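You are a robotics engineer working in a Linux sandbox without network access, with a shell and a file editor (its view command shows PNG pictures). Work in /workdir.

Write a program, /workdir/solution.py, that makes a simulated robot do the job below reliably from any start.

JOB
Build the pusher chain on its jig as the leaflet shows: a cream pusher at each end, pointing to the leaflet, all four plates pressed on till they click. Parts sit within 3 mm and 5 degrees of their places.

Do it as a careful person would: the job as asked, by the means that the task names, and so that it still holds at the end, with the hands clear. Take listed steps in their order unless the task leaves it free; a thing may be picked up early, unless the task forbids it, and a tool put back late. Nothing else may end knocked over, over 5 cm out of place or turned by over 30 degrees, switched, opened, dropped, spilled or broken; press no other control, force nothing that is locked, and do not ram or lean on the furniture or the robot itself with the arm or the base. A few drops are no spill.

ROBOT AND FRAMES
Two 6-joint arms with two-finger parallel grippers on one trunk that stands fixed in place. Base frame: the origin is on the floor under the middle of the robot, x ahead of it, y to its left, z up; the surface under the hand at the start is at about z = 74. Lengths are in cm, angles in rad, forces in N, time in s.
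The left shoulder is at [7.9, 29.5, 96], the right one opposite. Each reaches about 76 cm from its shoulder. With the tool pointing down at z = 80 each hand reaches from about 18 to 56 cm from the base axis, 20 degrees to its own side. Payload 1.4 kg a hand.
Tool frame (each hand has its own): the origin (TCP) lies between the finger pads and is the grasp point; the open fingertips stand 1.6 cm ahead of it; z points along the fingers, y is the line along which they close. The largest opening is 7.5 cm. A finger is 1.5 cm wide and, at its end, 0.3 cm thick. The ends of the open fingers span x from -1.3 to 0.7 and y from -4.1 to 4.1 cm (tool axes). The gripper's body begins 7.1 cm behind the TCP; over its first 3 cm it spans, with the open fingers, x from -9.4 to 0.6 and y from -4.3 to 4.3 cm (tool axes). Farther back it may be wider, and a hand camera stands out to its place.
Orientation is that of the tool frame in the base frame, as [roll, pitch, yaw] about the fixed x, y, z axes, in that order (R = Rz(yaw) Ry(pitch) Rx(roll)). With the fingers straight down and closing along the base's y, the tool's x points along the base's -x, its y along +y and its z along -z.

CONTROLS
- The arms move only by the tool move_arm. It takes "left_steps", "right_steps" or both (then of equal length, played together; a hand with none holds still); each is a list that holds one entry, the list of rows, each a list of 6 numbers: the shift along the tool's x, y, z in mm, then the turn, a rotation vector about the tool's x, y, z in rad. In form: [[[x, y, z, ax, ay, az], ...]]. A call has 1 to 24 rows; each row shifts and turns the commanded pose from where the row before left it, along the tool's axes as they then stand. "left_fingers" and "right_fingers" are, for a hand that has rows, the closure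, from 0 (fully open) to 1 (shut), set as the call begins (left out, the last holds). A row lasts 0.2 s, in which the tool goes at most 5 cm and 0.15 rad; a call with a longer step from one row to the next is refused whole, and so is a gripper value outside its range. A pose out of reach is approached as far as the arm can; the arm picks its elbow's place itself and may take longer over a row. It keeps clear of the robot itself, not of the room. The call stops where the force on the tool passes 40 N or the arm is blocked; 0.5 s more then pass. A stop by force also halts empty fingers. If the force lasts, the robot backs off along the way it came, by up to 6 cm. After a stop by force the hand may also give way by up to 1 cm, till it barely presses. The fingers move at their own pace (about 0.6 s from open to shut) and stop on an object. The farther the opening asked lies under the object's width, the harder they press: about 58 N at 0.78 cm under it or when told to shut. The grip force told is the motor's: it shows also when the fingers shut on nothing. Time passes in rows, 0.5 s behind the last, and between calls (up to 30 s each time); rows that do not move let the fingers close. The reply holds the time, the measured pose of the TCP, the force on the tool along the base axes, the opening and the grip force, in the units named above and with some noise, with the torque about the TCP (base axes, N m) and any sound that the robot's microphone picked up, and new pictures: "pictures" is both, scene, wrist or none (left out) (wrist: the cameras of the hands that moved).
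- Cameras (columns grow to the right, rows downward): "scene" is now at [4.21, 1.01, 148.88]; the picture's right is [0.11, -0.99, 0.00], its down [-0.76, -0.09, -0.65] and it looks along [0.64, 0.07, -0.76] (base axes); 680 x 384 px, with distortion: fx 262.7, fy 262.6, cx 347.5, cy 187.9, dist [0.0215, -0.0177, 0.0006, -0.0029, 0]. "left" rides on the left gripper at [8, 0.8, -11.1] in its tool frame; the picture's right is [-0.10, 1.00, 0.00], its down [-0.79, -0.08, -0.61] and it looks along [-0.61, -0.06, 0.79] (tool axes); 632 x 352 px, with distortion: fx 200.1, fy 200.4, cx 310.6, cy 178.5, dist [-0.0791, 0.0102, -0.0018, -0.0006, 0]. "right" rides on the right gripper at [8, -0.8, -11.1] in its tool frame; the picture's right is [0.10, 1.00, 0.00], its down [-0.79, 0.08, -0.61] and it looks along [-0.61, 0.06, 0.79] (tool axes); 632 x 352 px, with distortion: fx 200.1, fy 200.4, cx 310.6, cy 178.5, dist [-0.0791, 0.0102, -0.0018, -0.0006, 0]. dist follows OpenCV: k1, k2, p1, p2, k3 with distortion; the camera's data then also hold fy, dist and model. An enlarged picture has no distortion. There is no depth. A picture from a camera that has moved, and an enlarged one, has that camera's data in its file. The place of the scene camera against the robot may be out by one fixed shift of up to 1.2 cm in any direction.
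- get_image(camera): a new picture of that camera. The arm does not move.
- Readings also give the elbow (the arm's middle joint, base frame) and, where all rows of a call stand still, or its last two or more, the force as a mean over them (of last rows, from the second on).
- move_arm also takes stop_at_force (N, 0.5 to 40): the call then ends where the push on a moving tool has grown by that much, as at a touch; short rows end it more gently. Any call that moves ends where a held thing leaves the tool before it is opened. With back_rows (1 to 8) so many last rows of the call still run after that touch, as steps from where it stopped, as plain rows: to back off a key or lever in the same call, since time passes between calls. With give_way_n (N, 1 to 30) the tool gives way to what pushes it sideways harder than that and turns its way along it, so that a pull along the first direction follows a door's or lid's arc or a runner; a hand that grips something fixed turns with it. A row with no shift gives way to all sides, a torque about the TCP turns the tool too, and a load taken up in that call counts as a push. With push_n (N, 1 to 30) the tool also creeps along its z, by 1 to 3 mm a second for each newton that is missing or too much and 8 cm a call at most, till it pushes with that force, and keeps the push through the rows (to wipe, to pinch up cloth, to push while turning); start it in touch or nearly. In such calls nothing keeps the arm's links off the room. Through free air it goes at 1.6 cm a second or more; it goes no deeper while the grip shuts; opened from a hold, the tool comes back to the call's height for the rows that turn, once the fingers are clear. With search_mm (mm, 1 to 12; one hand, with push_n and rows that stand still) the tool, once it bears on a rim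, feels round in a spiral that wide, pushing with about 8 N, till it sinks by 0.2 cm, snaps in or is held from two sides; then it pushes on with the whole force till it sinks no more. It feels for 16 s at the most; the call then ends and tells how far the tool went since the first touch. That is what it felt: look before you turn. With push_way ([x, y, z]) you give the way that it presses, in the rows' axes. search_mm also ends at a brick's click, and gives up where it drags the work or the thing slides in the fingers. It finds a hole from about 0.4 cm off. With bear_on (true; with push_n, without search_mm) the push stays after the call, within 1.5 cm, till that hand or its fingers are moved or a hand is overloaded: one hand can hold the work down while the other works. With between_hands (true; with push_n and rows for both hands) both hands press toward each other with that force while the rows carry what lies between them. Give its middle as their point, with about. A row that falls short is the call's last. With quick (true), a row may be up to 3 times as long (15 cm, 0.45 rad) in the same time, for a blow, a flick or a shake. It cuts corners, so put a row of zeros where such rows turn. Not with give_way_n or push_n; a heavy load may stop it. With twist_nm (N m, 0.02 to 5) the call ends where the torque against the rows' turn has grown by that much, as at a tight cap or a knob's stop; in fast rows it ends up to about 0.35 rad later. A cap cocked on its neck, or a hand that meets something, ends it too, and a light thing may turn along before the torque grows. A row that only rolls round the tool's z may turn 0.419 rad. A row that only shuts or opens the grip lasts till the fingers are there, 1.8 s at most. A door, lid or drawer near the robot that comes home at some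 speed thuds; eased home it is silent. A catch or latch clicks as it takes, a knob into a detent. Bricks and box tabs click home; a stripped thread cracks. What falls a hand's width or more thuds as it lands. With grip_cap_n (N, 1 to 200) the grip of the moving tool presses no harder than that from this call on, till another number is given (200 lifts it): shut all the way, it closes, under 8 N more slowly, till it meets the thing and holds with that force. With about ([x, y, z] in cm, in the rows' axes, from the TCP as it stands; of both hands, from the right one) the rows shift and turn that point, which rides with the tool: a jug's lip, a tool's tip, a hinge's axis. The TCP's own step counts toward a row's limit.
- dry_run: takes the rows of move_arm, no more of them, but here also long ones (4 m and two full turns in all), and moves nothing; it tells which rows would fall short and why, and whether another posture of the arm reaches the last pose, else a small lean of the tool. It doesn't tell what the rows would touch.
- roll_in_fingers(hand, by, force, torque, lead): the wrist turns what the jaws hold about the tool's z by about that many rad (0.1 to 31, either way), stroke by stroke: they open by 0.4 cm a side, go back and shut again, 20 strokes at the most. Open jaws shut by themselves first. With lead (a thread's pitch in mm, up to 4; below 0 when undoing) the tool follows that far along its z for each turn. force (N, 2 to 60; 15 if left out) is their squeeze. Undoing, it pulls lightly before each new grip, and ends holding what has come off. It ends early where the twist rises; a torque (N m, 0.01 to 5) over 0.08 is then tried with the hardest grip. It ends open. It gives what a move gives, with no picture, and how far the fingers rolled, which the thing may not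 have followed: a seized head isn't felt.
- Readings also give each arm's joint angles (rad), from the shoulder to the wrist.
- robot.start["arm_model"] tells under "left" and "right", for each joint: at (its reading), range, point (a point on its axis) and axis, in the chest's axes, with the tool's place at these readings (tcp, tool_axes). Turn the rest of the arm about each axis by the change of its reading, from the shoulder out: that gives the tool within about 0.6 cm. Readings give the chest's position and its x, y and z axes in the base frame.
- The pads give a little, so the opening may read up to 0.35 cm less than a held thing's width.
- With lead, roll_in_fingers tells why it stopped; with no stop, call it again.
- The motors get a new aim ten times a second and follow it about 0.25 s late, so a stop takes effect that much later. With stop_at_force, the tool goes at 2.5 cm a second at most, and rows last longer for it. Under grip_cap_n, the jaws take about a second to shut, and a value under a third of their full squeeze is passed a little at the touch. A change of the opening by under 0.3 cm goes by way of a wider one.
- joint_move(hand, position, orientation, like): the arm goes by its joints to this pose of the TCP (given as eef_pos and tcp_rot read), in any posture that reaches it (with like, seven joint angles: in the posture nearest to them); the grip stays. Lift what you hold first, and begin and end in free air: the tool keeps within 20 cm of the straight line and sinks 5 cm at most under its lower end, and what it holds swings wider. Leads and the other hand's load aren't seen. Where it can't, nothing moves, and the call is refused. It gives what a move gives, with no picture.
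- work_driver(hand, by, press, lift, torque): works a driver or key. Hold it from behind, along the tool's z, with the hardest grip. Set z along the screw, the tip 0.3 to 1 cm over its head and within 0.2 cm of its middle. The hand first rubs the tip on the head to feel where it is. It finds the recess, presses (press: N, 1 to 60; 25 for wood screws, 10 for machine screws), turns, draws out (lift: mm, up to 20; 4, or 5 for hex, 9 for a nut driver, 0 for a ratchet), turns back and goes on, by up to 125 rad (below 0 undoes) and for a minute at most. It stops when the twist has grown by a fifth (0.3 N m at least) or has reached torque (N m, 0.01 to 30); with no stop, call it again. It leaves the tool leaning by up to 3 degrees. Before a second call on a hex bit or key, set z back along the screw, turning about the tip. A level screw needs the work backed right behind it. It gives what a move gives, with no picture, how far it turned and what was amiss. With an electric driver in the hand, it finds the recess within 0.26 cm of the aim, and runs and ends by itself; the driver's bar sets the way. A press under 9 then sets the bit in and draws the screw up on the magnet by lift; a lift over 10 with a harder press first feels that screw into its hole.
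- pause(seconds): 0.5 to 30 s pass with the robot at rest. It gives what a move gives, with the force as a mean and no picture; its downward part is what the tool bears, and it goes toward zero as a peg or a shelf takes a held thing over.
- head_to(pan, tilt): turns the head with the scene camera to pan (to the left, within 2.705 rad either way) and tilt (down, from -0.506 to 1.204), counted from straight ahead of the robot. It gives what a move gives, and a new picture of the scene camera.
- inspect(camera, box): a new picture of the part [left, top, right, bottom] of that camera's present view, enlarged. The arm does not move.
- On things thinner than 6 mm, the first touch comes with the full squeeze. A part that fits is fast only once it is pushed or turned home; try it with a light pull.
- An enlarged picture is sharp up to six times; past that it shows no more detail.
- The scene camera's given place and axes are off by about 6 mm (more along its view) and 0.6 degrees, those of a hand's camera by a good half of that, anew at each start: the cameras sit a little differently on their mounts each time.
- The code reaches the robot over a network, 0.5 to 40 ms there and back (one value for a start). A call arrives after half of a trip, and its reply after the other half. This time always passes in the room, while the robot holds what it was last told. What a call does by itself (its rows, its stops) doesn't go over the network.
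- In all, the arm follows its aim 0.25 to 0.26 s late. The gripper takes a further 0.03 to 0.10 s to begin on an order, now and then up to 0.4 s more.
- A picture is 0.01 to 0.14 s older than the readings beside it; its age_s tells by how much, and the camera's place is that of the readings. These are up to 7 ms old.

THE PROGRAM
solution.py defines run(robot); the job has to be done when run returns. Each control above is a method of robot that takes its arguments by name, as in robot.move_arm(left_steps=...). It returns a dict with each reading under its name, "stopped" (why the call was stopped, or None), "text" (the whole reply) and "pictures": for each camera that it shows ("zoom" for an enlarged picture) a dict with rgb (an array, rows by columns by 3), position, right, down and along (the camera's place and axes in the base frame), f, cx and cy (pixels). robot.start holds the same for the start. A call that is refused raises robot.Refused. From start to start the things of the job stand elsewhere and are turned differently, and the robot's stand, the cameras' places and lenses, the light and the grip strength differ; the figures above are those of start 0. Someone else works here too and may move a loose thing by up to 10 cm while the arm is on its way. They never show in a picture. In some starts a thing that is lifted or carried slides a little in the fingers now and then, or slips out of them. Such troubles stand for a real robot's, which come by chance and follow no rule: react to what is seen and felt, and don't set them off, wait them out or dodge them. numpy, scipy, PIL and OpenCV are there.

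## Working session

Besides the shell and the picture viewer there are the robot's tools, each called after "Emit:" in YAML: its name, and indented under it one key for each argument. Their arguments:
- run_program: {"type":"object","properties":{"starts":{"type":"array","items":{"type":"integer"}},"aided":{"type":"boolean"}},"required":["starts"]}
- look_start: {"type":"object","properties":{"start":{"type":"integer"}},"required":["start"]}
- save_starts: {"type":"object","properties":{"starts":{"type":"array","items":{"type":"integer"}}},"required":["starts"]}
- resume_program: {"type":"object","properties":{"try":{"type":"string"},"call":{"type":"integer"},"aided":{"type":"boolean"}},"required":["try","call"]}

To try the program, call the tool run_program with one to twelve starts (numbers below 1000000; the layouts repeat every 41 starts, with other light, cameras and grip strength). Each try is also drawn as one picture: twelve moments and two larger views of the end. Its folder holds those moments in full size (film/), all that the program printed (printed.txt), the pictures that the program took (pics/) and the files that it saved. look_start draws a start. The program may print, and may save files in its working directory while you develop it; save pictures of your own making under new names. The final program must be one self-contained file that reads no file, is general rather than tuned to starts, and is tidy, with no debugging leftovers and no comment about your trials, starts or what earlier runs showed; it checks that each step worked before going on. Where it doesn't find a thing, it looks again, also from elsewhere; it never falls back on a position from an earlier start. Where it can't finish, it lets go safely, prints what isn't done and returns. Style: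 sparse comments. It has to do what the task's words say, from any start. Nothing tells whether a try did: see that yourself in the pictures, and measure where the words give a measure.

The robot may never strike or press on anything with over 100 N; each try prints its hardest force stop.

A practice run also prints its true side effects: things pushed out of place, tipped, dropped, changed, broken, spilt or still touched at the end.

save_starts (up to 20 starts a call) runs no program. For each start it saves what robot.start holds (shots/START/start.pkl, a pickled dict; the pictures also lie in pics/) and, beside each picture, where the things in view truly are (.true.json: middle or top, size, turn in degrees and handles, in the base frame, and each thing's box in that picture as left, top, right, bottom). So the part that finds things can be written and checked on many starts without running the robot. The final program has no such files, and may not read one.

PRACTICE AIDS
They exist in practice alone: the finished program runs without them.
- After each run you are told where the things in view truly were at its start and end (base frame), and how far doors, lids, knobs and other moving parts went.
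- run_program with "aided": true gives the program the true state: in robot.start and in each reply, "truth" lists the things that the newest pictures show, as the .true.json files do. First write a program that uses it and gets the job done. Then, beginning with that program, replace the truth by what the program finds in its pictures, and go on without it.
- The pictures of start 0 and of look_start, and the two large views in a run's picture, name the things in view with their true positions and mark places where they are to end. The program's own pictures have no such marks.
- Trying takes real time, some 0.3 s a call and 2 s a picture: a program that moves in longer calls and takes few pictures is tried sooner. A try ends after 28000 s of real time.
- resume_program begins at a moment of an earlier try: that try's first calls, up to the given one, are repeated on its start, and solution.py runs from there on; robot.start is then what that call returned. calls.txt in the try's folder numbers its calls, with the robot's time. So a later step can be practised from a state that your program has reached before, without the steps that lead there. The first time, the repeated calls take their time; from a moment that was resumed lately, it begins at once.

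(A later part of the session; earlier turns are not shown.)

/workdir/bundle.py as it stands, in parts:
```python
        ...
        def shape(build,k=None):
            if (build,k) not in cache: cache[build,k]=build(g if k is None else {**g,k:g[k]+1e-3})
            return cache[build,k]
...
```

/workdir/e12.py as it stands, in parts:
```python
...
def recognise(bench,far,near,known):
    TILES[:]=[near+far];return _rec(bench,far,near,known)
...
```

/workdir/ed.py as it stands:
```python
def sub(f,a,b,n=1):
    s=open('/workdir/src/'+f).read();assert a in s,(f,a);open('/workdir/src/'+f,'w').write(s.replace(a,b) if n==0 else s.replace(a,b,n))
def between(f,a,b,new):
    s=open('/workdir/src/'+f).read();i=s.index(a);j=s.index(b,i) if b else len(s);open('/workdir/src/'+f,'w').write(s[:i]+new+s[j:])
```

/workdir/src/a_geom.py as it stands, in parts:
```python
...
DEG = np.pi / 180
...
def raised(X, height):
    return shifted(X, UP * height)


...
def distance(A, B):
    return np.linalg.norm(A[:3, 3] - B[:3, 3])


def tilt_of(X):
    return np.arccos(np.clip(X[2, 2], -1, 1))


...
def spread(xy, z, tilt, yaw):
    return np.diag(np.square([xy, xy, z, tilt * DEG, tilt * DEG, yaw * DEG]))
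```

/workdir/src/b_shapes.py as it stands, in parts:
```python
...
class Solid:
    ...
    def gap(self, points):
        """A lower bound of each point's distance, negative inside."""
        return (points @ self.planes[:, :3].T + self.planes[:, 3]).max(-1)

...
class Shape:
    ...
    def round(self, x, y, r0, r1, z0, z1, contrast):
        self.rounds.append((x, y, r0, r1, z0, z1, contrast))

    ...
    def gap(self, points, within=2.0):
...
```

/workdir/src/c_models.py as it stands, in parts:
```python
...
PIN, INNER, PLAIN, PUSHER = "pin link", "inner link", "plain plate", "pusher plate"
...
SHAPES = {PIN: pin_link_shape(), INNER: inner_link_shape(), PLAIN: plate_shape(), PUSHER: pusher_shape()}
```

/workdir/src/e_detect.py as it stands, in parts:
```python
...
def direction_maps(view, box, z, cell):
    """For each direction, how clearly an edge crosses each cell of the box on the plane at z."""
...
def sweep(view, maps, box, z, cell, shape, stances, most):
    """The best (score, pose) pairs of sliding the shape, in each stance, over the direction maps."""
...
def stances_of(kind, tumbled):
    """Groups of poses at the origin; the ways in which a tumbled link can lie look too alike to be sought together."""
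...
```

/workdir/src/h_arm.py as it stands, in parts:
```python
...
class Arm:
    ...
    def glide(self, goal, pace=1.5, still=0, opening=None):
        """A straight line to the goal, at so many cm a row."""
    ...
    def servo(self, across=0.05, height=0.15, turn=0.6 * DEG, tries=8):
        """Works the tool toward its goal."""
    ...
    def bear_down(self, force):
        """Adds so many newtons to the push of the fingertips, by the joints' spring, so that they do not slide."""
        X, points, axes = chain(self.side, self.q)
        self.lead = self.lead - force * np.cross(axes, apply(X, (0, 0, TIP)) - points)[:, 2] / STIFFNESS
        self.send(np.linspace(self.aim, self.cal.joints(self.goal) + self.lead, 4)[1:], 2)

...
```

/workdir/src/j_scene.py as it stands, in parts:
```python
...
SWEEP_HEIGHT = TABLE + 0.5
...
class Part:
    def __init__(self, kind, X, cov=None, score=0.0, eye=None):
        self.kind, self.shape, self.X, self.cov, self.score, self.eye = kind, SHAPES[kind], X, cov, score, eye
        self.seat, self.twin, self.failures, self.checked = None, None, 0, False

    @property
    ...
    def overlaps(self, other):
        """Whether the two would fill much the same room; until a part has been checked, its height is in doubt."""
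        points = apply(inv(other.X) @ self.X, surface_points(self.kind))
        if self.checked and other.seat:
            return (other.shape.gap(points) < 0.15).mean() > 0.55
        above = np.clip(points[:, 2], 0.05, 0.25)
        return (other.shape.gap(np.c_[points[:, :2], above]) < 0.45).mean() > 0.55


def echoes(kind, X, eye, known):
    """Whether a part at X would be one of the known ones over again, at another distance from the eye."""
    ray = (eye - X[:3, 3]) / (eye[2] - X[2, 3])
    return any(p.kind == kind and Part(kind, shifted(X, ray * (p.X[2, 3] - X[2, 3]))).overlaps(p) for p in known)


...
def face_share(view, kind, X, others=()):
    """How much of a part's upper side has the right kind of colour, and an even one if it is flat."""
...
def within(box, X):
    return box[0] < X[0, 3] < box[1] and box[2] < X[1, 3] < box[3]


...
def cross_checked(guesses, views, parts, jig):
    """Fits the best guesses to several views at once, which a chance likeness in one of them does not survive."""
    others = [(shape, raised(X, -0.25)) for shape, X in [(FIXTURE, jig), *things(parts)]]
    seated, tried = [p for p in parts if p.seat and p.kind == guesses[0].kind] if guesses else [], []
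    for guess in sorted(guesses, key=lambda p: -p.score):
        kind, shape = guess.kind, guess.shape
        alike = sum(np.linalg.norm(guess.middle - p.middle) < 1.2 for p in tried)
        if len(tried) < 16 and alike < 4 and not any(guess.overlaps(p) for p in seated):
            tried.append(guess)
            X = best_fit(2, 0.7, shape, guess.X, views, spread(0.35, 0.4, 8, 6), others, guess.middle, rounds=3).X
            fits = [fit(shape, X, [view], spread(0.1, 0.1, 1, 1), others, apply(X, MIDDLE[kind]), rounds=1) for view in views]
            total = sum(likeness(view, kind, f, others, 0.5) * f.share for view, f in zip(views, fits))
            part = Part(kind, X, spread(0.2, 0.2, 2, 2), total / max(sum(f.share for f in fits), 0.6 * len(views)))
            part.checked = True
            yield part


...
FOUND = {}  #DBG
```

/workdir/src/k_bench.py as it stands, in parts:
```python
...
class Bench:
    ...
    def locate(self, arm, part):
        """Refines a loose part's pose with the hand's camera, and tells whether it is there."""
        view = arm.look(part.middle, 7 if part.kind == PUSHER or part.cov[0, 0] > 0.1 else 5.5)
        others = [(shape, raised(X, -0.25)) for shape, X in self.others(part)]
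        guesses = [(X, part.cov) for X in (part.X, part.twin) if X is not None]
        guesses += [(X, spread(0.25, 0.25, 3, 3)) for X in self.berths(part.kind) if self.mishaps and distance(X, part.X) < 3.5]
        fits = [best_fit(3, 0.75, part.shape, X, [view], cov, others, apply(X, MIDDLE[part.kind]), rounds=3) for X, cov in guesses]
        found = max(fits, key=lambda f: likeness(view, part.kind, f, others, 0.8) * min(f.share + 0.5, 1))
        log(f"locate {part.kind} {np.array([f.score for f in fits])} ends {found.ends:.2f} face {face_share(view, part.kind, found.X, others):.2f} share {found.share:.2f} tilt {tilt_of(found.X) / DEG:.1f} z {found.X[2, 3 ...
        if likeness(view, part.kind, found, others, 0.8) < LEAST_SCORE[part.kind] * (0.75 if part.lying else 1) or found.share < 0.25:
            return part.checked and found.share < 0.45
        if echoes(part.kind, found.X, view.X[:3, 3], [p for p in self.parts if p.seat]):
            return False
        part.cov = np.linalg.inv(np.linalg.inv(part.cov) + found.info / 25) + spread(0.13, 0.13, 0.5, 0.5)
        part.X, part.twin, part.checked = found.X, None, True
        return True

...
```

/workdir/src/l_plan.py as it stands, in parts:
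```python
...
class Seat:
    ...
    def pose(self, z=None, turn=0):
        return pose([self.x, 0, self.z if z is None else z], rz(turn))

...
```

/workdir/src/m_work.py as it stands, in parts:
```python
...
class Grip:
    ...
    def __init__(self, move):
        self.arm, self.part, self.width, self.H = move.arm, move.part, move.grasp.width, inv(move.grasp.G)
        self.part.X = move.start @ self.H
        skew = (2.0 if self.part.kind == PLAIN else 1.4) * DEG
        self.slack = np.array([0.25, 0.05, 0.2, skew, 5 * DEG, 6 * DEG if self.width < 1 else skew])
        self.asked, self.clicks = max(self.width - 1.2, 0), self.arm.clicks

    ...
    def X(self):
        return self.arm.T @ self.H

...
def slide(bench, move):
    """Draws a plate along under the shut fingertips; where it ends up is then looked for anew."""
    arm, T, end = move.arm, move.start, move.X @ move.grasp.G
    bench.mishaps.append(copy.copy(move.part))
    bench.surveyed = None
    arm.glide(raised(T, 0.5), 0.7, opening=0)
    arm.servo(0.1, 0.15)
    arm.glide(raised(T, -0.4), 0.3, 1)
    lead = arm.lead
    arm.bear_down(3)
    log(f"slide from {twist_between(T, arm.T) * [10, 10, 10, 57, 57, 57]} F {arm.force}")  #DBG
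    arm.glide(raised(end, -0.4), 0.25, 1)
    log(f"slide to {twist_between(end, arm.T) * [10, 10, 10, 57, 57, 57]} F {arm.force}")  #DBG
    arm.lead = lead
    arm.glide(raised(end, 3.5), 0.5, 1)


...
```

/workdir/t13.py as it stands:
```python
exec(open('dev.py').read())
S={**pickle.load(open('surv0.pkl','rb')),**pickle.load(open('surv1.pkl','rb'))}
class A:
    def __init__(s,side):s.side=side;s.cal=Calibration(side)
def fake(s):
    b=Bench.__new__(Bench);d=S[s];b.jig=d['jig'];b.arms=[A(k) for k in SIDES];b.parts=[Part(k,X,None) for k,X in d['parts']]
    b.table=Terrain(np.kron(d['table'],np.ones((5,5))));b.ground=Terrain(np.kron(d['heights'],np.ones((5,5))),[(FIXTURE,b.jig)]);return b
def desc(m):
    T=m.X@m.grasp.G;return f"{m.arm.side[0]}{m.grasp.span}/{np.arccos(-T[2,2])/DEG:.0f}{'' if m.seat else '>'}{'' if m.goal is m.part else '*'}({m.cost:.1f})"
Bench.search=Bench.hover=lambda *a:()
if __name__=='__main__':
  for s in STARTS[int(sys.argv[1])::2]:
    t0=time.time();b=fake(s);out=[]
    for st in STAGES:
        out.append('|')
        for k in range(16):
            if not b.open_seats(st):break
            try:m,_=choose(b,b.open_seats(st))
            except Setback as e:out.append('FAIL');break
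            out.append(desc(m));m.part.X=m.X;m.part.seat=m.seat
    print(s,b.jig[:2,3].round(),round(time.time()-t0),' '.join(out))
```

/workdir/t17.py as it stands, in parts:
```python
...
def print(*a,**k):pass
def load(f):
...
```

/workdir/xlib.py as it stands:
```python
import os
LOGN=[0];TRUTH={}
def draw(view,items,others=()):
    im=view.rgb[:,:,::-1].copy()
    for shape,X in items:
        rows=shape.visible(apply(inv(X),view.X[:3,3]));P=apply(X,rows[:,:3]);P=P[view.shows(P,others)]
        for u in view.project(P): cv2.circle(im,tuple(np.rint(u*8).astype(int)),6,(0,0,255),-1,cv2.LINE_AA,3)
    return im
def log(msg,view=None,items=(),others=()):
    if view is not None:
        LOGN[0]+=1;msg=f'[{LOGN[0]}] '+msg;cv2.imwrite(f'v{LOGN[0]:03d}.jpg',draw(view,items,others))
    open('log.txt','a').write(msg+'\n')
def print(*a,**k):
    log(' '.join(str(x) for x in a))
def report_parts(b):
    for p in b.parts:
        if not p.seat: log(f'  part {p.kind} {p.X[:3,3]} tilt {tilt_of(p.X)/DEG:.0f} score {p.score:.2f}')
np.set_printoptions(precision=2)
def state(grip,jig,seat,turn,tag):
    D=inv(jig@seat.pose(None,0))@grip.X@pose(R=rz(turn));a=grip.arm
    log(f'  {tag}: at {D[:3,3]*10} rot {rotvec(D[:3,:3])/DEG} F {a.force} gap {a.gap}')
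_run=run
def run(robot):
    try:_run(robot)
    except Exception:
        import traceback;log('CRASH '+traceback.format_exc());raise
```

```bash
cd /workdir && grep -vE 'learn|trim|servo' runs/024_start0/log.txt | grep -B14 -A12 'no hand can' | cut -c1-200; cat t19.py; sed -n 1,40p t17.py
```

```text
shut gap 1.66 for 1.8 touches False miss [ 1.03 -0.2   1.03  0.15 -0.07 -0.01] F [ 0.19 -0.09 -0.24]
[95] in hand 0.89 share 0.65 gap 1.66 d [-1.05  0.04 -1.05 -0.16 -1.01  0.37]
[96] in hand 0.88 share 0.65 gap 1.66 d [ 0.04  0.04 -0.08 -0.17  0.53 -0.16]
[97] jig 0.61 n 301 d [-1.86 -0.84  0.64 -0.48 -0.15 -0.14]
[98] in hand 0.88 share 0.65 gap 1.66 d [ 0.03 -0.05  0.01 -0.03 -0.07  0.12]
[99] jig 0.56 n 277 d [ 0.23 -0.03 -0.29 -0.01  0.04  0.13]
  over: at [-0.15 -0.04  8.57] rot [-0.11 -0.02  0.08] F [-2.6  0.1  0.6] gap 1.66
[100] jig 0.65 n 201 d [ 0.34 -0.32  0.13  0.06  0.06 -0.01]
[101] examine 0.87 [-0.62 -0.02  5.89] rot [-0.77  0.89 -0.29]
   HEARD snap
   force 4 off [-0.19  0.96 -1.59] F [-3.   -1.51  5.56] clicks 1
   force 8 off [ 0.31  0.48 -2.78] F [0.94 0.21 9.82] clicks 1
[102] locate plain plate [0.74 0.74] ends 0.59 face 0.73 share 1.00 tilt 19.9 z 73.41 d [-1.37  3.6  -9.14  5.64 -1.93  1.94]
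[103] locate pusher plate [0.89] ends 0.90 face 1.00 share 1.00 tilt 1.0 z 75.59 d [-5.35  2.43 -0.19  0.15  0.72 -0.01]
Setback: no hand can get at one plain plate
   pusher plate [0.94 0.88] next 0.47
   plain plate [0.97 0.91] next 0.53

  part pusher plate [36.36  4.35 75.61] tilt 0 score 0.94
  part pusher plate [ 38.43 -10.85  75.9 ] tilt 4 score 0.88
  part plain plate [31.72  7.21 74.28] tilt 4 score 0.91
TRUTH [32.1, 6.8, 74.2] tilt 0 yaw 69.0; [52.5, -1.8, 77.5] tilt 0 yaw 90.0;
[104] locate plain plate [0.97] ends 0.95 face 0.72 share 1.00 tilt 3.2 z 74.11 d [-0.34  0.93 -1.68  1.15 -0.06 -0.05]
[105] locate pusher plate [0.87] ends 0.84 face 1.00 share 1.00 tilt 0.5 z 75.62 d [-2.36  1.53  0.11 -0.44  0.17  0.13]
== plain plate [31.69  7.3 ] left w1.8/1.8 pitch 16 to -3.6 cost 2.4
[106] locate plain plate [0.94] ends 0.86 face 0.72 share 1.00 tilt 2.3 z 74.08 d [-0.35  0.59 -0.3   0.39  0.89  0.08]
shut gap 1.64 for 1.8 touches True miss [-2.34  1.24  0.47  0.68  0.63 -0.09] F [-2.47  0.84  6.45]
"""benchmark of link recognition after drops: t19.py part(0|1) [all]"""
exec(open('/workdir/t17.py').read().split("if __name__")[0])
OFF={'pin link':[0,0,1.4],'inner link':[0,0,.9]}
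fs=[];OFF[PLAIN]=[0,0,.15];OFF[PUSHER]=[0,2.8,.65];KINDS=(PLAIN,PUSHER) if 'plates' in sys.argv else (PIN,INNER)
for f in sorted(glob.glob('/workdir/runs/02[2-9]_start*/drop*.pkl')):
    idx=f+'.idx'
    if not os.path.exists(idx):
        d=pickle.load(open(f,'rb'));pickle.dump((d['kind'],[t for t in d['truth'] if t['name']==d['kind']]),open(idx,'wb'))
    kind,ts=pickle.load(open(idx,'rb'))
    if kind in KINDS and ('plates' in sys.argv or any(9<t['tilt']<171 for t in ts)!=('level' in sys.argv)):fs.append(f)
only=[a for a in sys.argv[2:] if '_' in a]
if only:fs=[f for f in fs if any(a in f for a in only)]
for f in fs[int(sys.argv[1])::2] if sys.argv[1]!='a' else fs:
    d,b,tiles=load(f);kind=d['kind'];t0=time.time()
    known=b.parts+[Part(k,X,None) for k,X in d['parts'] if k!=kind and not any(distance(X,p.X)<.01 for p in b.parts)]
    keep=dict(COUNT);COUNT.update({k:0 for k in COUNT if k!=kind});COUNT[INNER]=4 if kind==INNER or True else 0
    COUNT[INNER]=4;known2=known+([] if kind==INNER else [Part(INNER,pose((0,0,0)))]*4)
    parts=recognise(b,[t for t in tiles if not t[0].hand],[t for t in tiles if t[0].hand],known2);COUNT.update(keep)
    ts=[t for t in d['truth'] if t['name']==kind];out=[]
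    fold=lambda a:min(a,180-a) if kind in(INNER,PLAIN) else a
    def err(p,t):return np.linalg.norm((apply(p.X,OFF[kind])-t['centre']+(np.r_[d['jig'][:2,3],0]*0))[:2]-DJ),abs(fold(tilt_of(p.X)/DEG)-fold(t['tilt']))
    mine=[p for p in parts if p.kind==kind]
    ds=[min((apply(p.X,OFF[kind])[:2]-t['centre'][:2] for t in ts),key=np.linalg.norm) for p in mine];ds=[x for x in ds if np.linalg.norm(x)<2];DJ=np.median(ds,0) if ds else np.zeros(2)
    good=lambda p,t:err(p,t)[0]<1.3 and err(p,t)[1]<14
    for t in ts:
        hit=[p for p in mine if good(p,t)];best=max([p.score for p in FOUND[kind] if good(p,t)],default=0)
        if 9<t['tilt']<171 or not hit:out.append(f"{'ok' if hit else 'MISS'}(tilt {t['tilt']} {best:.2f})")
    out+=[f'FALSE({p.score:.2f} tilt {tilt_of(p.X)/DEG:.0f} off {min(err(p,t)[0] for t in ts):.1f})' for p in mine if not any(good(p,t) for t in ts)]
    ghost=max([p.score for p in FOUND[kind] if min(err(p,t)[0] for t in ts)>2.5 and not any(p.overlaps(q) for q in parts) and (p.checked or not echoes(kind,p.X,p.eye,parts))],default=0)
    _p(f[14:-4],kind[:3],len(tiles),f'{time.time()-t0:.0f}s',*out,f'ghost {ghost:.2f}',flush=True)
"""recognition on saved drops: t17.py run start.drop ..."""
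exec(open('/workdir/dev.py').read())
import builtins;_p=builtins.print
def print(*a,**k):pass
def load(f):
    d=pickle.load(open(f,'rb'));b=Bench.__new__(Bench);b.jig=d['jig'];b.ground=Terrain(d['heights'].astype(float));b.table=Terrain(d['table'].astype(float))
    b.parts=[];b.mishaps=[Part(d['kind'],pose((0,0,0)),None)]
    for k,x in d['seated']:
        seat=[s for st in STAGES for s in st if s.kind==k and abs(s.x-x)<.01][0];p=Part(k,b.jig@seat.pose(),None);p.seat=seat;b.parts.append(p)
    tiles=[]
    for i,(pic,box) in enumerate(d['tiles']):
        v=View(pic);v.X=raised(v.X,d['rise']);tiles.append((v,box));v.hand=False
        if 'views' in d and d['views'][i]['gap'] is not None:
            w=d['views'][i];v.X=w['X'];v.blockers=[(gripper(w['gap']),w['B'])];v.hand=True
    return d,b,tiles
if __name__=='__main__':
  fs=[f'runs/{sys.argv[1]}_start{a.split(".")[0]}/drop{a.split(".")[1]}.pkl' for a in sys.argv[2:]] or sorted(glob.glob(f'runs/{sys.argv[1]}_start*/drop*.pkl'))
  ims=[]
  for f in fs:
    d,b,tiles=load(f);kind=d['kind'];t0=time.time()
    keep=dict(COUNT)
    known=b.parts+[Part(k,X,None) for k,X in d['parts'] if k!=kind and not any(distance(X,p.X)<.01 for p in b.parts)]
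    parts=recognise(b,tiles,known)
    _p(f,kind,f'{time.time()-t0:.0f}s')
    off={'pin link':[0,0,1.4],'inner link':[0,0,.9],'plain plate':[0,0,.15],'pusher plate':[0,2.8,.65]}[kind]
    ts=[t for t in d['truth'] if t['name']==kind]
    for p in sorted(FOUND.get(kind,[]),key=lambda p:-p.score):
        c=apply(p.X,off);t=min(ts,key=lambda t:np.linalg.norm(c-t['centre']));e=np.linalg.norm(c-t['centre'])
        chosen=p in parts
        if (chosen and (e>1.3 or abs(min(t['tilt'],180-t['tilt']) -min(tilt_of(p.X)/DEG,180-tilt_of(p.X)/DEG))>12 or tipped(p.X))) or (not chosen and p.score>.3 and (e>1.3 or tipped(p.X)!=(68<t['tilt']<120) ) and not any(p.overlaps(q) and q.score>p.score+.15 for q in parts)):
            _p('   ','*' if chosen else ' ',f"{p.score:.2f} at {c} tilt {tilt_of(p.X)/DEG:.0f} err {e:.1f} true tilt {t['tilt']}",np.array(p.dbg))
    if lacking(kind,parts):_p('    LACKS')
```

```bash
cd /workdir && sed -n '/^def sweep/,/^$/p;/^def stances_of/,/^$/p' src/e_detect.py | head -5 >/dev/null; cat src/e_detect.py; cat > t23.py <<'E'
exec(open('/workdir/t17.py').read().split("if __name__")[0])
d,b,tiles=load(sys.argv[1]);kind=PLAIN
_p([(t['centre'],t['tilt'],t['yaw']) for t in d['truth'] if t['name']==kind])
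for view,box in tiles:
    if view.hand:continue
    maps=direction_maps(view,box,SWEEP_HEIGHT,.2)
    for t in d['truth']:
        if t['name']==kind and within(box,pose(t['centre'])):
            for i,st in enumerate(stances_of(kind,False)):
                L=[(w,X) for w,X in sweep(view,maps,box,SWEEP_HEIGHT,.2,SHAPES[kind],st,60) if w>.27 and face_share(view,kind,X)>.45]
                _p(np.round(box),t['centre'],i,[(round(w,2),*X[:2,3].round().astype(int).tolist()) for w,X in L[:14]])
E
python t23.py runs/024_start3/drop3.pkl
```

```text
# ---------------------------------------------------------------- finding things

BINS = 12
LEVEL = [(0, 0)]
LEANS = {PIN: LEVEL, INNER: LEVEL,
         PLAIN: LEVEL + [(r, 0) for r in (-50, -38, -22, 22, 38, 50)] + [(0, p) for p in (-35, -18, 18, 35)],
         PUSHER: LEVEL + [(-20, 0), (20, 0), (0, -20), (0, 20)]}
COUNT = {PUSHER: 2, INNER: 4, PIN: 4, PLAIN: 2}


def direction_maps(view, box, z, cell):
    """For each direction, how clearly an edge crosses each cell of the box on the plane at z."""
    x, y = np.meshgrid(np.arange(box[0], box[1], cell / 2), np.arange(box[2], box[3], cell / 2), indexing="ij")
    uv = view.project(np.c_[x.ravel(), y.ravel(), np.full(x.size, z)]).reshape(*x.shape, 2)
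    plan = view.sample(uv)
    dx, dy = cv2.Sobel(plan, -1, 0, 1) / 4, cv2.Sobel(plan, -1, 1, 0) / 4
    along, cross = (dx * dx - dy * dy).sum(2), 2 * (dx * dy).sum(2)
    power = np.hypot(along, cross) / (plan.mean(2) / 100 + 0.15)
    strength = power / (power + 16.0 ** 2) * ((uv > 2) & (uv < view.size - 3)).all(2)
    angle = np.arctan2(cross, along) / 2
    maps = []
    for k in range(BINS):
        layer = cv2.dilate((strength * np.cos(angle - k * np.pi / BINS) ** 8).astype(np.float32), np.ones((3, 3)))
        maps.append(cv2.GaussianBlur(layer, (0, 0), 1.0)[::2, ::2])
    return np.array(maps)


def sweep(view, maps, box, z, cell, shape, stances, most):
    """The best (score, pose) pairs of sliding the shape, in each stance, over the direction maps."""
    middle = np.array([box[0] + box[1], box[2] + box[3], 2 * z]) / 2
    eye, pad = view.X[:3, 3] - middle, int(1.3 * np.abs(shape.edges[:, :3]).max() / cell) + 25
    rows, columns = maps.shape[1:]
    padded = np.pad(maps, ((0, 0), (pad, pad), (pad, pad)))
    best, which = np.zeros((rows, columns), np.float32), np.zeros((rows, columns), int)
    for i, X in enumerate(stances):
        if unit(eye) @ X[:3, 2] < 0.22 and not tipped(X):
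            continue
        edges = shape.visible(apply(inv(X), eye))
        edges = edges[edges[:, 9] != FAINT][::1 + len(edges) // 80]
        ends = [apply(X, edges[:, :3] + edges[:, 3:6] * d) for d in (0, 0.01)]
        a, b = (p[:, :2] + (p[:, :2] - eye[:2]) * p[:, 2:] / (eye[2] - p[:, 2:]) for p in ends)
        bins = np.rint((np.arctan2(*(b - a).T[::-1]) / np.pi + 0.5) * BINS).astype(int) % BINS
        total = np.zeros_like(best)
        for k, (r, c) in zip(bins, (np.rint(a / cell).astype(int) + pad).clip(0, 2 * pad)):
            total += padded[k, r:r + rows, c:c + columns]
        total /= len(bins)
        which[total > best] = i
        best = np.maximum(best, total)
    peaks = np.argwhere(best == cv2.dilate(best, np.ones((7, 7))))
    peaks = peaks[np.argsort(-best[tuple(peaks.T)])[:most]]
    return [(best[r, c], shifted(stances[which[r, c]], (box[0] + r * cell, box[2] + c * cell, z))) for r, c in peaks]


def stances_of(kind, tumbled):
    """Groups of poses at the origin; the ways in which a tumbled link can lie look too alike to be sought together."""
    def stances(yaws, leans):
        return [pose(R=rz(yaw * DEG) @ ry(pitch * DEG) @ rx(roll * DEG)) for yaw in yaws for roll, pitch in leans]

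    if not tumbled:
        return [stances(range(0, 360 if kind == PUSHER else 180, 9), LEANS[kind])]
    rolls = (0, 25, 50), (tilt_of(ON_ITS_SIDE[kind]) / DEG,)
    groups = [stances(range(a, a + 180, 9), list(itertools.product(r, (-20, 0, 20)))) for r in rolls for a in (0, 180)]
    return [[shifted(X, UP - apply(X, MIDDLE[kind])) for X in group] for group in groups]


[([31.7, 18.7, 74.2], 0, -73.0), ([54.9, -20.3, 74.2], 0, 15.0)]
[26. 49. -5. 27.] [31.7, 18.7, 74.2] 0 [(np.float32(0.89), 32, 18), (np.float32(0.77), 40, 7), (np.float32(0.69), 34, 4), (np.float32(0.69), 34, 5), (np.float32(0.69), 34, 0), (np.float32(0.69), 34, 2), (np.float32(0.69), 34, 1), (np.float32(0.69), 34, -2), (np.float32(0.64), 42, 8), (np.float32(0.58), 44, 4), (np.float32(0.57), 48, 10), (np.float32(0.57), 48, 11), (np.float32(0.57), 48, 12), (np.float32(0.57), 48, 8)]
[ 42.  65. -29.   3.] [54.9, -20.3, 74.2] 0 [(np.float32(0.85), 50, 1), (np.float32(0.84), 50, -1), (np.float32(0.83), 50, -3), (np.float32(0.82), 55, -21), (np.float32(0.71), 49, -3), (np.float32(0.68), 49, -16), (np.float32(0.67), 54, -2), (np.float32(0.66), 49, -14), (np.float32(0.66), 49, -12), (np.float32(0.65), 49, -11), (np.float32(0.65), 49, -9), (np.float32(0.65), 49, -10), (np.float32(0.65), 49, -6), (np.float32(0.65), 49, -8)]
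```

```bash
cd /workdir && cat >> t23.py <<'E'
known=b.parts+[Part(k,X,None) for k,X in d['parts'] if k!=kind and not any(distance(X,p.X)<.01 for p in b.parts)]
parts=recognise(b,[t for t in tiles if not t[0].hand],[t for t in tiles if t[0].hand],known)
for p in sorted(FOUND[kind],key=lambda p:-p.score)[:12]:_p(p.X[:3,3],round(tilt_of(p.X)/DEG),round(p.score,2),p.checked,np.array(getattr(p,'dbg',0)),p in parts)
_p('--')
for p in FOUND[kind]:
    if np.linalg.norm(p.X[:2,3]-(55,-21))<3:_p(p.X[:3,3],round(tilt_of(p.X)/DEG),round(p.score,2),p.checked,np.array(getattr(p,'dbg',0)))
v=[t for t in tiles if not t[0].hand and within(t[1],pose((55,-21,0)))][0][0]
cv2.imwrite('/tmp/m.png',v.rgb[:,:,::-1])
E
python t23.py runs/024_start3/drop3.pkl | tail -n +4
```

```text
[ 55.368 -20.782  74.024] 1 0.98 False [0.984 0.978 1.    1.   ] False
[32.109 18.238 74.671] 49 0.95 False [0.947 0.917 1.    1.   ] True
[37.099 -7.775 75.744] 13 0.7 False [0.89  0.981 0.683 0.945] False
[39.37   6.81  74.853] 13 0.67 False [0.909 0.972 0.633 0.868] False
[52.315  4.873 76.582] 50 0.66 False [0.659 0.688 1.    0.889] False
[52.353 11.904 76.618] 60 0.61 False [0.605 0.66  1.    1.   ] False
[51.246 -1.909 77.868] 16 0.59 False [0.594 0.423 0.967 1.   ] True
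[48.713 -3.164 76.756] 36 0.57 False [0.713 0.442 0.733 0.745] False
[49.551 -2.318 75.491] 15 0.56 False [0.724 0.476 0.667 0.868] False
[49.605 -0.561 75.404] 15 0.55 False [0.683 0.57  0.7   1.   ] False
[40.268 -7.7   75.423] 42 0.51 False [0.578 0.285 0.917 1.   ] False
[49.589 -2.438 75.44 ] 14 0.51 False [0.659 0.441 0.667 1.   ] False
--
[ 55.368 -20.782  74.024] 1 0.98 False [0.984 0.978 1.    1.   ]
```

View /tmp/m.png

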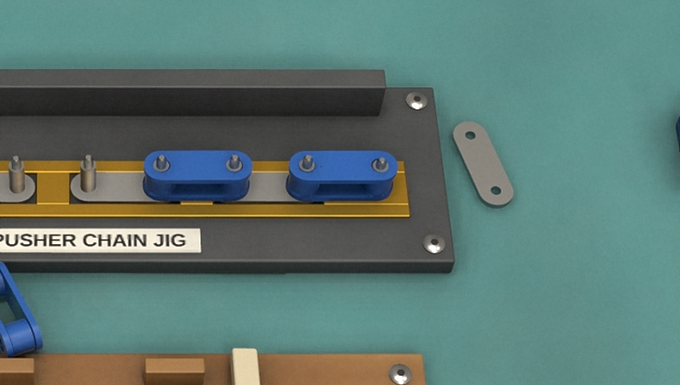

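```bash
cd /workdir && cat > /tmp/e.py <<'E'
from ed import *
sub('j_scene.py','''        if self.checked and other.seat:
            return (other.shape.gap(points) < 0.15).mean() > 0.55
        above = np.clip(points[:, 2], 0.05, 0.25)
        return (other.shape.gap(np.c_[points[:, :2], above]) < 0.45).mean() > 0.55
''','''        if self.checked and other.seat:
            return (other.shape.gap(points) < (0.8 if (self.kind, other.kind) == (PLAIN, PIN) else 0.15)).mean() > 0.55
        above = np.clip(points[:, 2], 0.05, 0.25)
        return np.abs(points[:, 2]).min() < 4 and (other.shape.gap(np.c_[points[:, :2], above]) < 0.45).mean() > 0.55
''')
sub('k_bench.py','''        if echoes(part.kind, found.X, view.X[:3, 3], [p for p in self.parts if p.seat]):
            return False
''','''        there, seated = Part(part.kind, found.X, checked=True), [p for p in self.parts if p.seat]
        if echoes(part.kind, found.X, view.X[:3, 3], seated) or any(there.overlaps(p) for p in seated if p.kind == PIN):
            return False
''')
sub('j_scene.py','''    def __init__(self, kind, X, cov=None, score=0.0, eye=None):
        self.kind, self.shape, self.X, self.cov, self.score, self.eye = kind, SHAPES[kind], X, cov, score, eye
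        self.seat, self.twin, self.failures, self.checked = None, None, 0, False
''','''    def __init__(self, kind, X, cov=None, score=0.0, eye=None, checked=False):
        self.kind, self.shape, self.X, self.cov, self.score, self.eye = kind, SHAPES[kind], X, cov, score, eye
        self.seat, self.twin, self.failures, self.checked = None, None, 0, checked
''')
sub('j_scene.py','''            part = Part(kind, X, spread(0.2, 0.2, 2, 2), total / max(sum(f.share for f in fits), 0.6 * len(views)))
            part.checked = True
            yield part
''','''            yield Part(kind, X, spread(0.2, 0.2, 2, 2), total / max(sum(f.share for f in fits), 0.6 * len(views)), checked=True)
''')
sub('m_work.py','''    arm.bear_down(3)
''','''    arm.bear_down(2)
''')
sub('m_work.py','''    arm.glide(raised(end, -0.4), 0.25, 1)
''','''    arm.glide(raised(end, -0.4), 0.25, 1)
    arm.servo(0.3, np.inf, np.inf, 5)
''')
E
PYTHONPATH=. python /tmp/e.py && python build.py xlib.py && python t23.py runs/024_start3/drop3.pkl | tail -n +4 | head -4
(python t19.py 0 level > /tmp/l0.txt 2>&1; python t19.py 0 plates > /tmp/p0.txt 2>&1) & (python t19.py 1 level > /tmp/l1.txt 2>&1; python t19.py 1 plates > /tmp/p1.txt 2>&1) ; wait; cat /tmp/l0.txt /tmp/l1.txt /tmp/p0.txt /tmp/p1.txt
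```

```text
2133 lines
[ 55.368 -20.782  74.024] 1 0.98 False [0.984 0.978 1.    1.   ] True
[32.109 18.238 74.671] 49 0.95 False [0.947 0.917 1.    1.   ] True
[37.099 -7.775 75.744] 13 0.7 False [0.89  0.981 0.683 0.945] False
[39.37   6.81  74.853] 13 0.67 False [0.909 0.972 0.633 0.868] False
022_start0/drop1 pin 12 20s ghost 0.29
022_start2/drop3 inn 12 21s ghost 0.18
022_start3/drop2 inn 12 23s ghost 0.24
023_start5/drop1 pin 12 22s ghost 0.38
024_start0/drop2 pin 12 18s ghost 0.35
024_start1/drop3 inn 12 17s ghost 0.15
024_start10/drop2 pin 12 17s ghost 0.35
024_start10/drop4 inn 12 20s ghost 0.26
022_start2/drop2 inn 12 19s ghost 0.32
022_start3/drop1 pin 12 23s ghost 0.31
022_start5/drop1 pin 12 25s ghost 0.33
023_start7/drop3 inn 12 14s ghost 0.07
024_start1/drop1 pin 12 19s ghost 0.29
024_start10/drop1 pin 12 17s ghost 0.35
024_start10/drop3 inn 12 12s ghost 0.17
024_start5/drop1 pin 12 23s ghost 0.43
022_start10/drop1 pla 12 10s ok(tilt 52 0.94) ghost 0.58
022_start10/drop3 pla 12 10s ghost 0.55
022_start10/drop5 pus 12 13s ok(tilt 12 0.83) ghost 0.44
022_start15/drop2 pla 12 10s ok(tilt 16 0.95) ghost 0.57
022_start16/drop1 pla 12 10s ok(tilt 25 0.97) ghost 0.63
022_start16/drop3 pla 12 16s MISS(tilt 0 0.00) ok(tilt 25 0.97) FALSE(0.70 tilt 59 off 0.1) ghost 0.48
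022_start16/drop5 pus 12 16s ghost 0.46
022_start8/drop2 pla 12 14s ghost 0.60
024_start10/drop5 pla 12 13s ok(tilt 52 0.84) ghost 0.61
022_start10/drop2 pla 12 7s ghost 0.58
022_start10/drop4 pus 12 12s ghost 0.44
022_start15/drop1 pla 12 11s ghost 0.56
022_start15/drop3 pla 12 12s ok(tilt 10 0.85) ghost 0.55
022_start16/drop2 pla 12 9s ok(tilt 166 0.98) ok(tilt 25 0.97) ghost 0.57
022_start16/drop4 pus 12 17s ok(tilt 24 0.93) ghost 0.46
022_start8/drop1 pla 12 15s ghost 0.50
022_start8/drop3 pus 12 18s ghost 0.46
024_start10/drop6 pus 12 15s ok(tilt 11 0.92) ghost 0.45
```

```bash
cd /workdir && sed -i 's/(0.8 if (self.kind, other.kind) == (PLAIN, PIN) else 0.15)/(0.45 if (self.kind, other.kind) == (PLAIN, PIN) else 0.15)/' src/j_scene.py && python - <<'E'
exec(open('dev.py').read())
pin=Part(PIN,pose());pin.seat=1
for k,X in [(PLAIN,pose((0,0,z))) for z in (-.3,0,.2,.4,.6,1,2.15,2.4)]+[(PLAIN,pose((0,.2,2.15))),(PLAIN,pose((.5,0,.15))),(PUSHER,pose((0,0,2.15))),(INNER,pose((0,0,.3))),(INNER,pose((0,0,.1))),(INNER,pose((3.6,0,.3))),(PIN,pose((0,0,.1))),(PIN,pose((7.2,0,0)))]:
    print(k,X[:3,3],Part(k,X,checked=True).overlaps(pin),Part(k,X).overlaps(pin))
E
(python t13.py 0 > /tmp/a0.txt 2>&1 & python t13.py 1 > /tmp/a1.txt 2>&1; wait); cat /tmp/a0.txt /tmp/a1.txt | cut -c1-260
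```

```text
plain plate [ 0.   0.  -0.3] True True
plain plate [0. 0. 0.] True True
plain plate [0.  0.  0.2] True True
plain plate [0.  0.  0.4] True True
plain plate [0.  0.  0.6] False True
plain plate [0. 0. 1.] False True
plain plate [0.   0.   2.15] False True
plain plate [0.  0.  2.4] False True
plain plate [0.   0.2  2.15] False True
plain plate [0.5  0.   0.15] True True
pusher plate [0.   0.   2.15] False True
inner link [0.  0.  0.3] False True
inner link [0.  0.  0.1] False True
inner link [3.6 0.  0.3] False False
pin link [0.  0.  0.1] True True
pin link [7.2 0.  0. ] False False
0 [52.  2.] 8 | l4.38/8(0.3) l4.38/15(0.5) l4.38/30(1.4) l4.38/38(2.7) | r1.8/0(0.0) r1.8/8(0.4) r1.8/8>(2.0) l1.8/8(0.2) r5.4/30(3.2) | r1.8/8(1.2) l1.8/8(1.3) | l1.2/15(0.4) r1.2/23(0.8)
2 [53.  7.] 10 | r1.8/23>(2.4) l0.78/38>(4.1) l4.38/8(0.1) l4.38/15(0.3) l4.38/23(0.8) l4.38/30(1.5) | r1.8/8(0.2) r1.8/15(2.3) r1.8/0>(1.9) l1.8/8(0.3) r1.8/8>(2.2) l1.8/15(0.4) | l1.8/23(1.9) l5.4/0>(3.2) l1.8/8(0.7) | l1.2/15(0.5) r1.2/23(1.1)
5 [42.  7.] 11 | l1.2/0>(1.7) l1.8/0>(1.7) r1.8/8>(2.4) l4.38/0(0.0) l4.38/0(0.0) l4.38/8(1.1) l4.38/30>(2.2) l4.38/8(0.2) | r1.8/0(0.0) r1.8/0(0.0) r1.8/15(1.0) r1.8/23>(2.0) l1.8/0(0.0) | l1.8/0(0.3) r1.8/8(0.6) | l1.2/0(0.0) l1.2/15(0.4)
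7 [43. -4.] 10 | r1.2/0>(1.7) l1.8/8>(1.9) l4.38/0(0.0) l4.38/8(0.1) l4.38/15(0.7) l4.38/15>(1.8) r4.38/8(0.1) | r1.8/0(0.0) r1.8/0(0.0) r1.8/0(0.0) r5.4/8(1.3) | r1.8/0(0.3) l1.8/8(0.5) | r1.2/0(0.0) l1.2/0(0.4)
11 [57. 12.] 15 | l1.2/15>(1.8) l1.2/15>(1.9) l4.38/15(0.4) l4.38/23(0.8) l4.38/23(1.0) l4.38/38(2.2) | r1.8/30(1.8) r1.8/0>(2.4) l1.8/15(0.8) r1.8/0>(2.6) l1.8/23(1.0) r1.8/8>(3.7) l1.8/30(2.0) | l1.8/23(1.0) r5.4/0>(4.5) l1.8/30(1.9) | l1.2/23(0.8) l1.2/0>(4
15 [52. -3.] 9 | l1.2/8>(1.7) r5.4/8>(2.4) r4.38/8(0.1) l4.38/15(0.4) l4.38/23(0.9) l4.38/0>(2.0) r4.38/15(0.4) | r1.8/0(0.0) r1.8/8(0.1) r1.8/8(0.6) r1.8/8>(2.3) l1.8/8(0.5) | r1.8/0(0.3) l1.8/23(1.0) | r1.2/15(0.4) l1.2/23(0.8)
17 [42.  7.] 11 | l1.8/30>(3.7) l4.38/0(0.0) l4.38/0(0.0) l4.38/0(0.0) l0.78/23(2.9) | r1.8/0(0.0) r1.8/0(0.0) r1.8/15(0.7) r1.8/8>(1.8) l1.8/0(0.0) | l1.8/0(0.3) l5.4/15(2.2) | l1.2/0(0.0) r1.2/8(0.1)
/workdir/t13.py:9: RuntimeWarning: invalid value encountered in arccos
  T=m.X@m.grasp.G;return f"{m.arm.side[0]}{m.grasp.span}/{np.arccos(-T[2,2])/DEG:.0f}{'' if m.seat else '>'}{'' if m.goal is m.part else '*'}({m.cost:.1f})"
1 [47.  6.] 11 | l4.38/0(0.0) l4.38/8(0.1) l4.38/15(0.4) l4.38/0>(1.9) r4.38/8(0.1) | r1.8/0(0.0) r1.8/15(0.6) r5.4/8>(2.2) l1.8/0(0.1) r1.8/nan>(1.8) l1.8/8(0.2) | r1.8/23(1.6) l5.4/23(3.5) | r1.2/15(0.4) l1.2/38>(4.8) l1.2/8(0.1)
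4 [49. -3.] 11 | l4.38/8(0.1) l4.38/15(0.6) l4.38/30(1.5) l4.38/0>(1.9) r4.38/15(0.3) | r1.8/0(0.0) r1.8/0(0.0) r1.8/15(0.7) r1.2/8>*(3.4) l1.8/8(0.7) | r1.8/8(0.6) r1.8/23(2.8) | l1.2/15(0.4) r1.2/0>(1.8) r1.2/8(0.1)
6 [57.  1.] 14 | r1.2/38>(3.0) r1.8/45>(5.3) l4.38/23(0.8) l4.38/30(1.4) l4.38/38(2.3) l4.38/15>(3.4) r4.38/23(0.8) | r1.8/8(0.7) r1.8/nan>(2.6) r1.8/23(1.0) r1.8/0>(3.2) l1.8/23(0.9) r1.8/38>(6.2) l1.8/30(2.0) | l1.8/8>(3.5) l1.8/30(1.6) r1.8/0>(3.8) r1.8/30(
10 [52.  7.] 12 | l4.38/8(0.1) l4.38/15(0.3) l4.38/23(0.8) l4.38/30(1.5) | r1.8/8(0.2) r1.8/0>(2.0) l1.8/8(0.4) r1.8/15(2.3) r1.8/8>(2.2) l1.8/15(0.4) | l1.8/30(2.5) l5.4/8>(3.7) l1.8/8(0.8) | r1.2/23(1.3) l1.2/0>(2.3) l1.2/15(0.3)
13 [58.  1.] 13 | r1.2/45>(4.1) l4.38/23(0.8) l4.38/30(1.4) l4.38/38(2.5) l4.38/0>(3.2) r4.38/23(1.0) | r1.8/23(1.0) r1.8/30(1.7) l5.4/23(2.5) r5.4/38(4.6) | r5.4/30(4.5) l1.8/15>(6.4) l1.8/30(4.1) | l1.2/30(1.4) r1.2/30(1.5)
16 [47.  8.] 10 | l1.2/0>(1.7) l4.38/0(0.0) l4.38/0(0.0) l4.38/8(0.1) l4.38/23(0.8) | r1.8/0(0.0) r1.8/15(0.7) r1.8/30(2.5) r1.8/23>(3.0) l1.8/15(0.6) | l1.8/0(0.0) r1.8/23(2.9) | l1.2/0(0.0) r1.2/30(3.3)
18 [54. -3.] 16 | r1.2/8>(1.7) r1.8/8>(1.8) l1.2/23>(2.1) l1.8/23>(2.5) l4.38/15(0.6) l4.38/30(1.4) l4.38/0>(1.9) r4.38/15(0.4) l4.38/38(2.5) | r1.8/0(0.0) r1.8/8(0.1) r1.8/15>(2.6) r1.8/15(0.5) r2.61/45>(8.5) l1.8/8(0.5) | r1.8/15(0.6) l1.8/23(3.0) | r1.2/15(
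```

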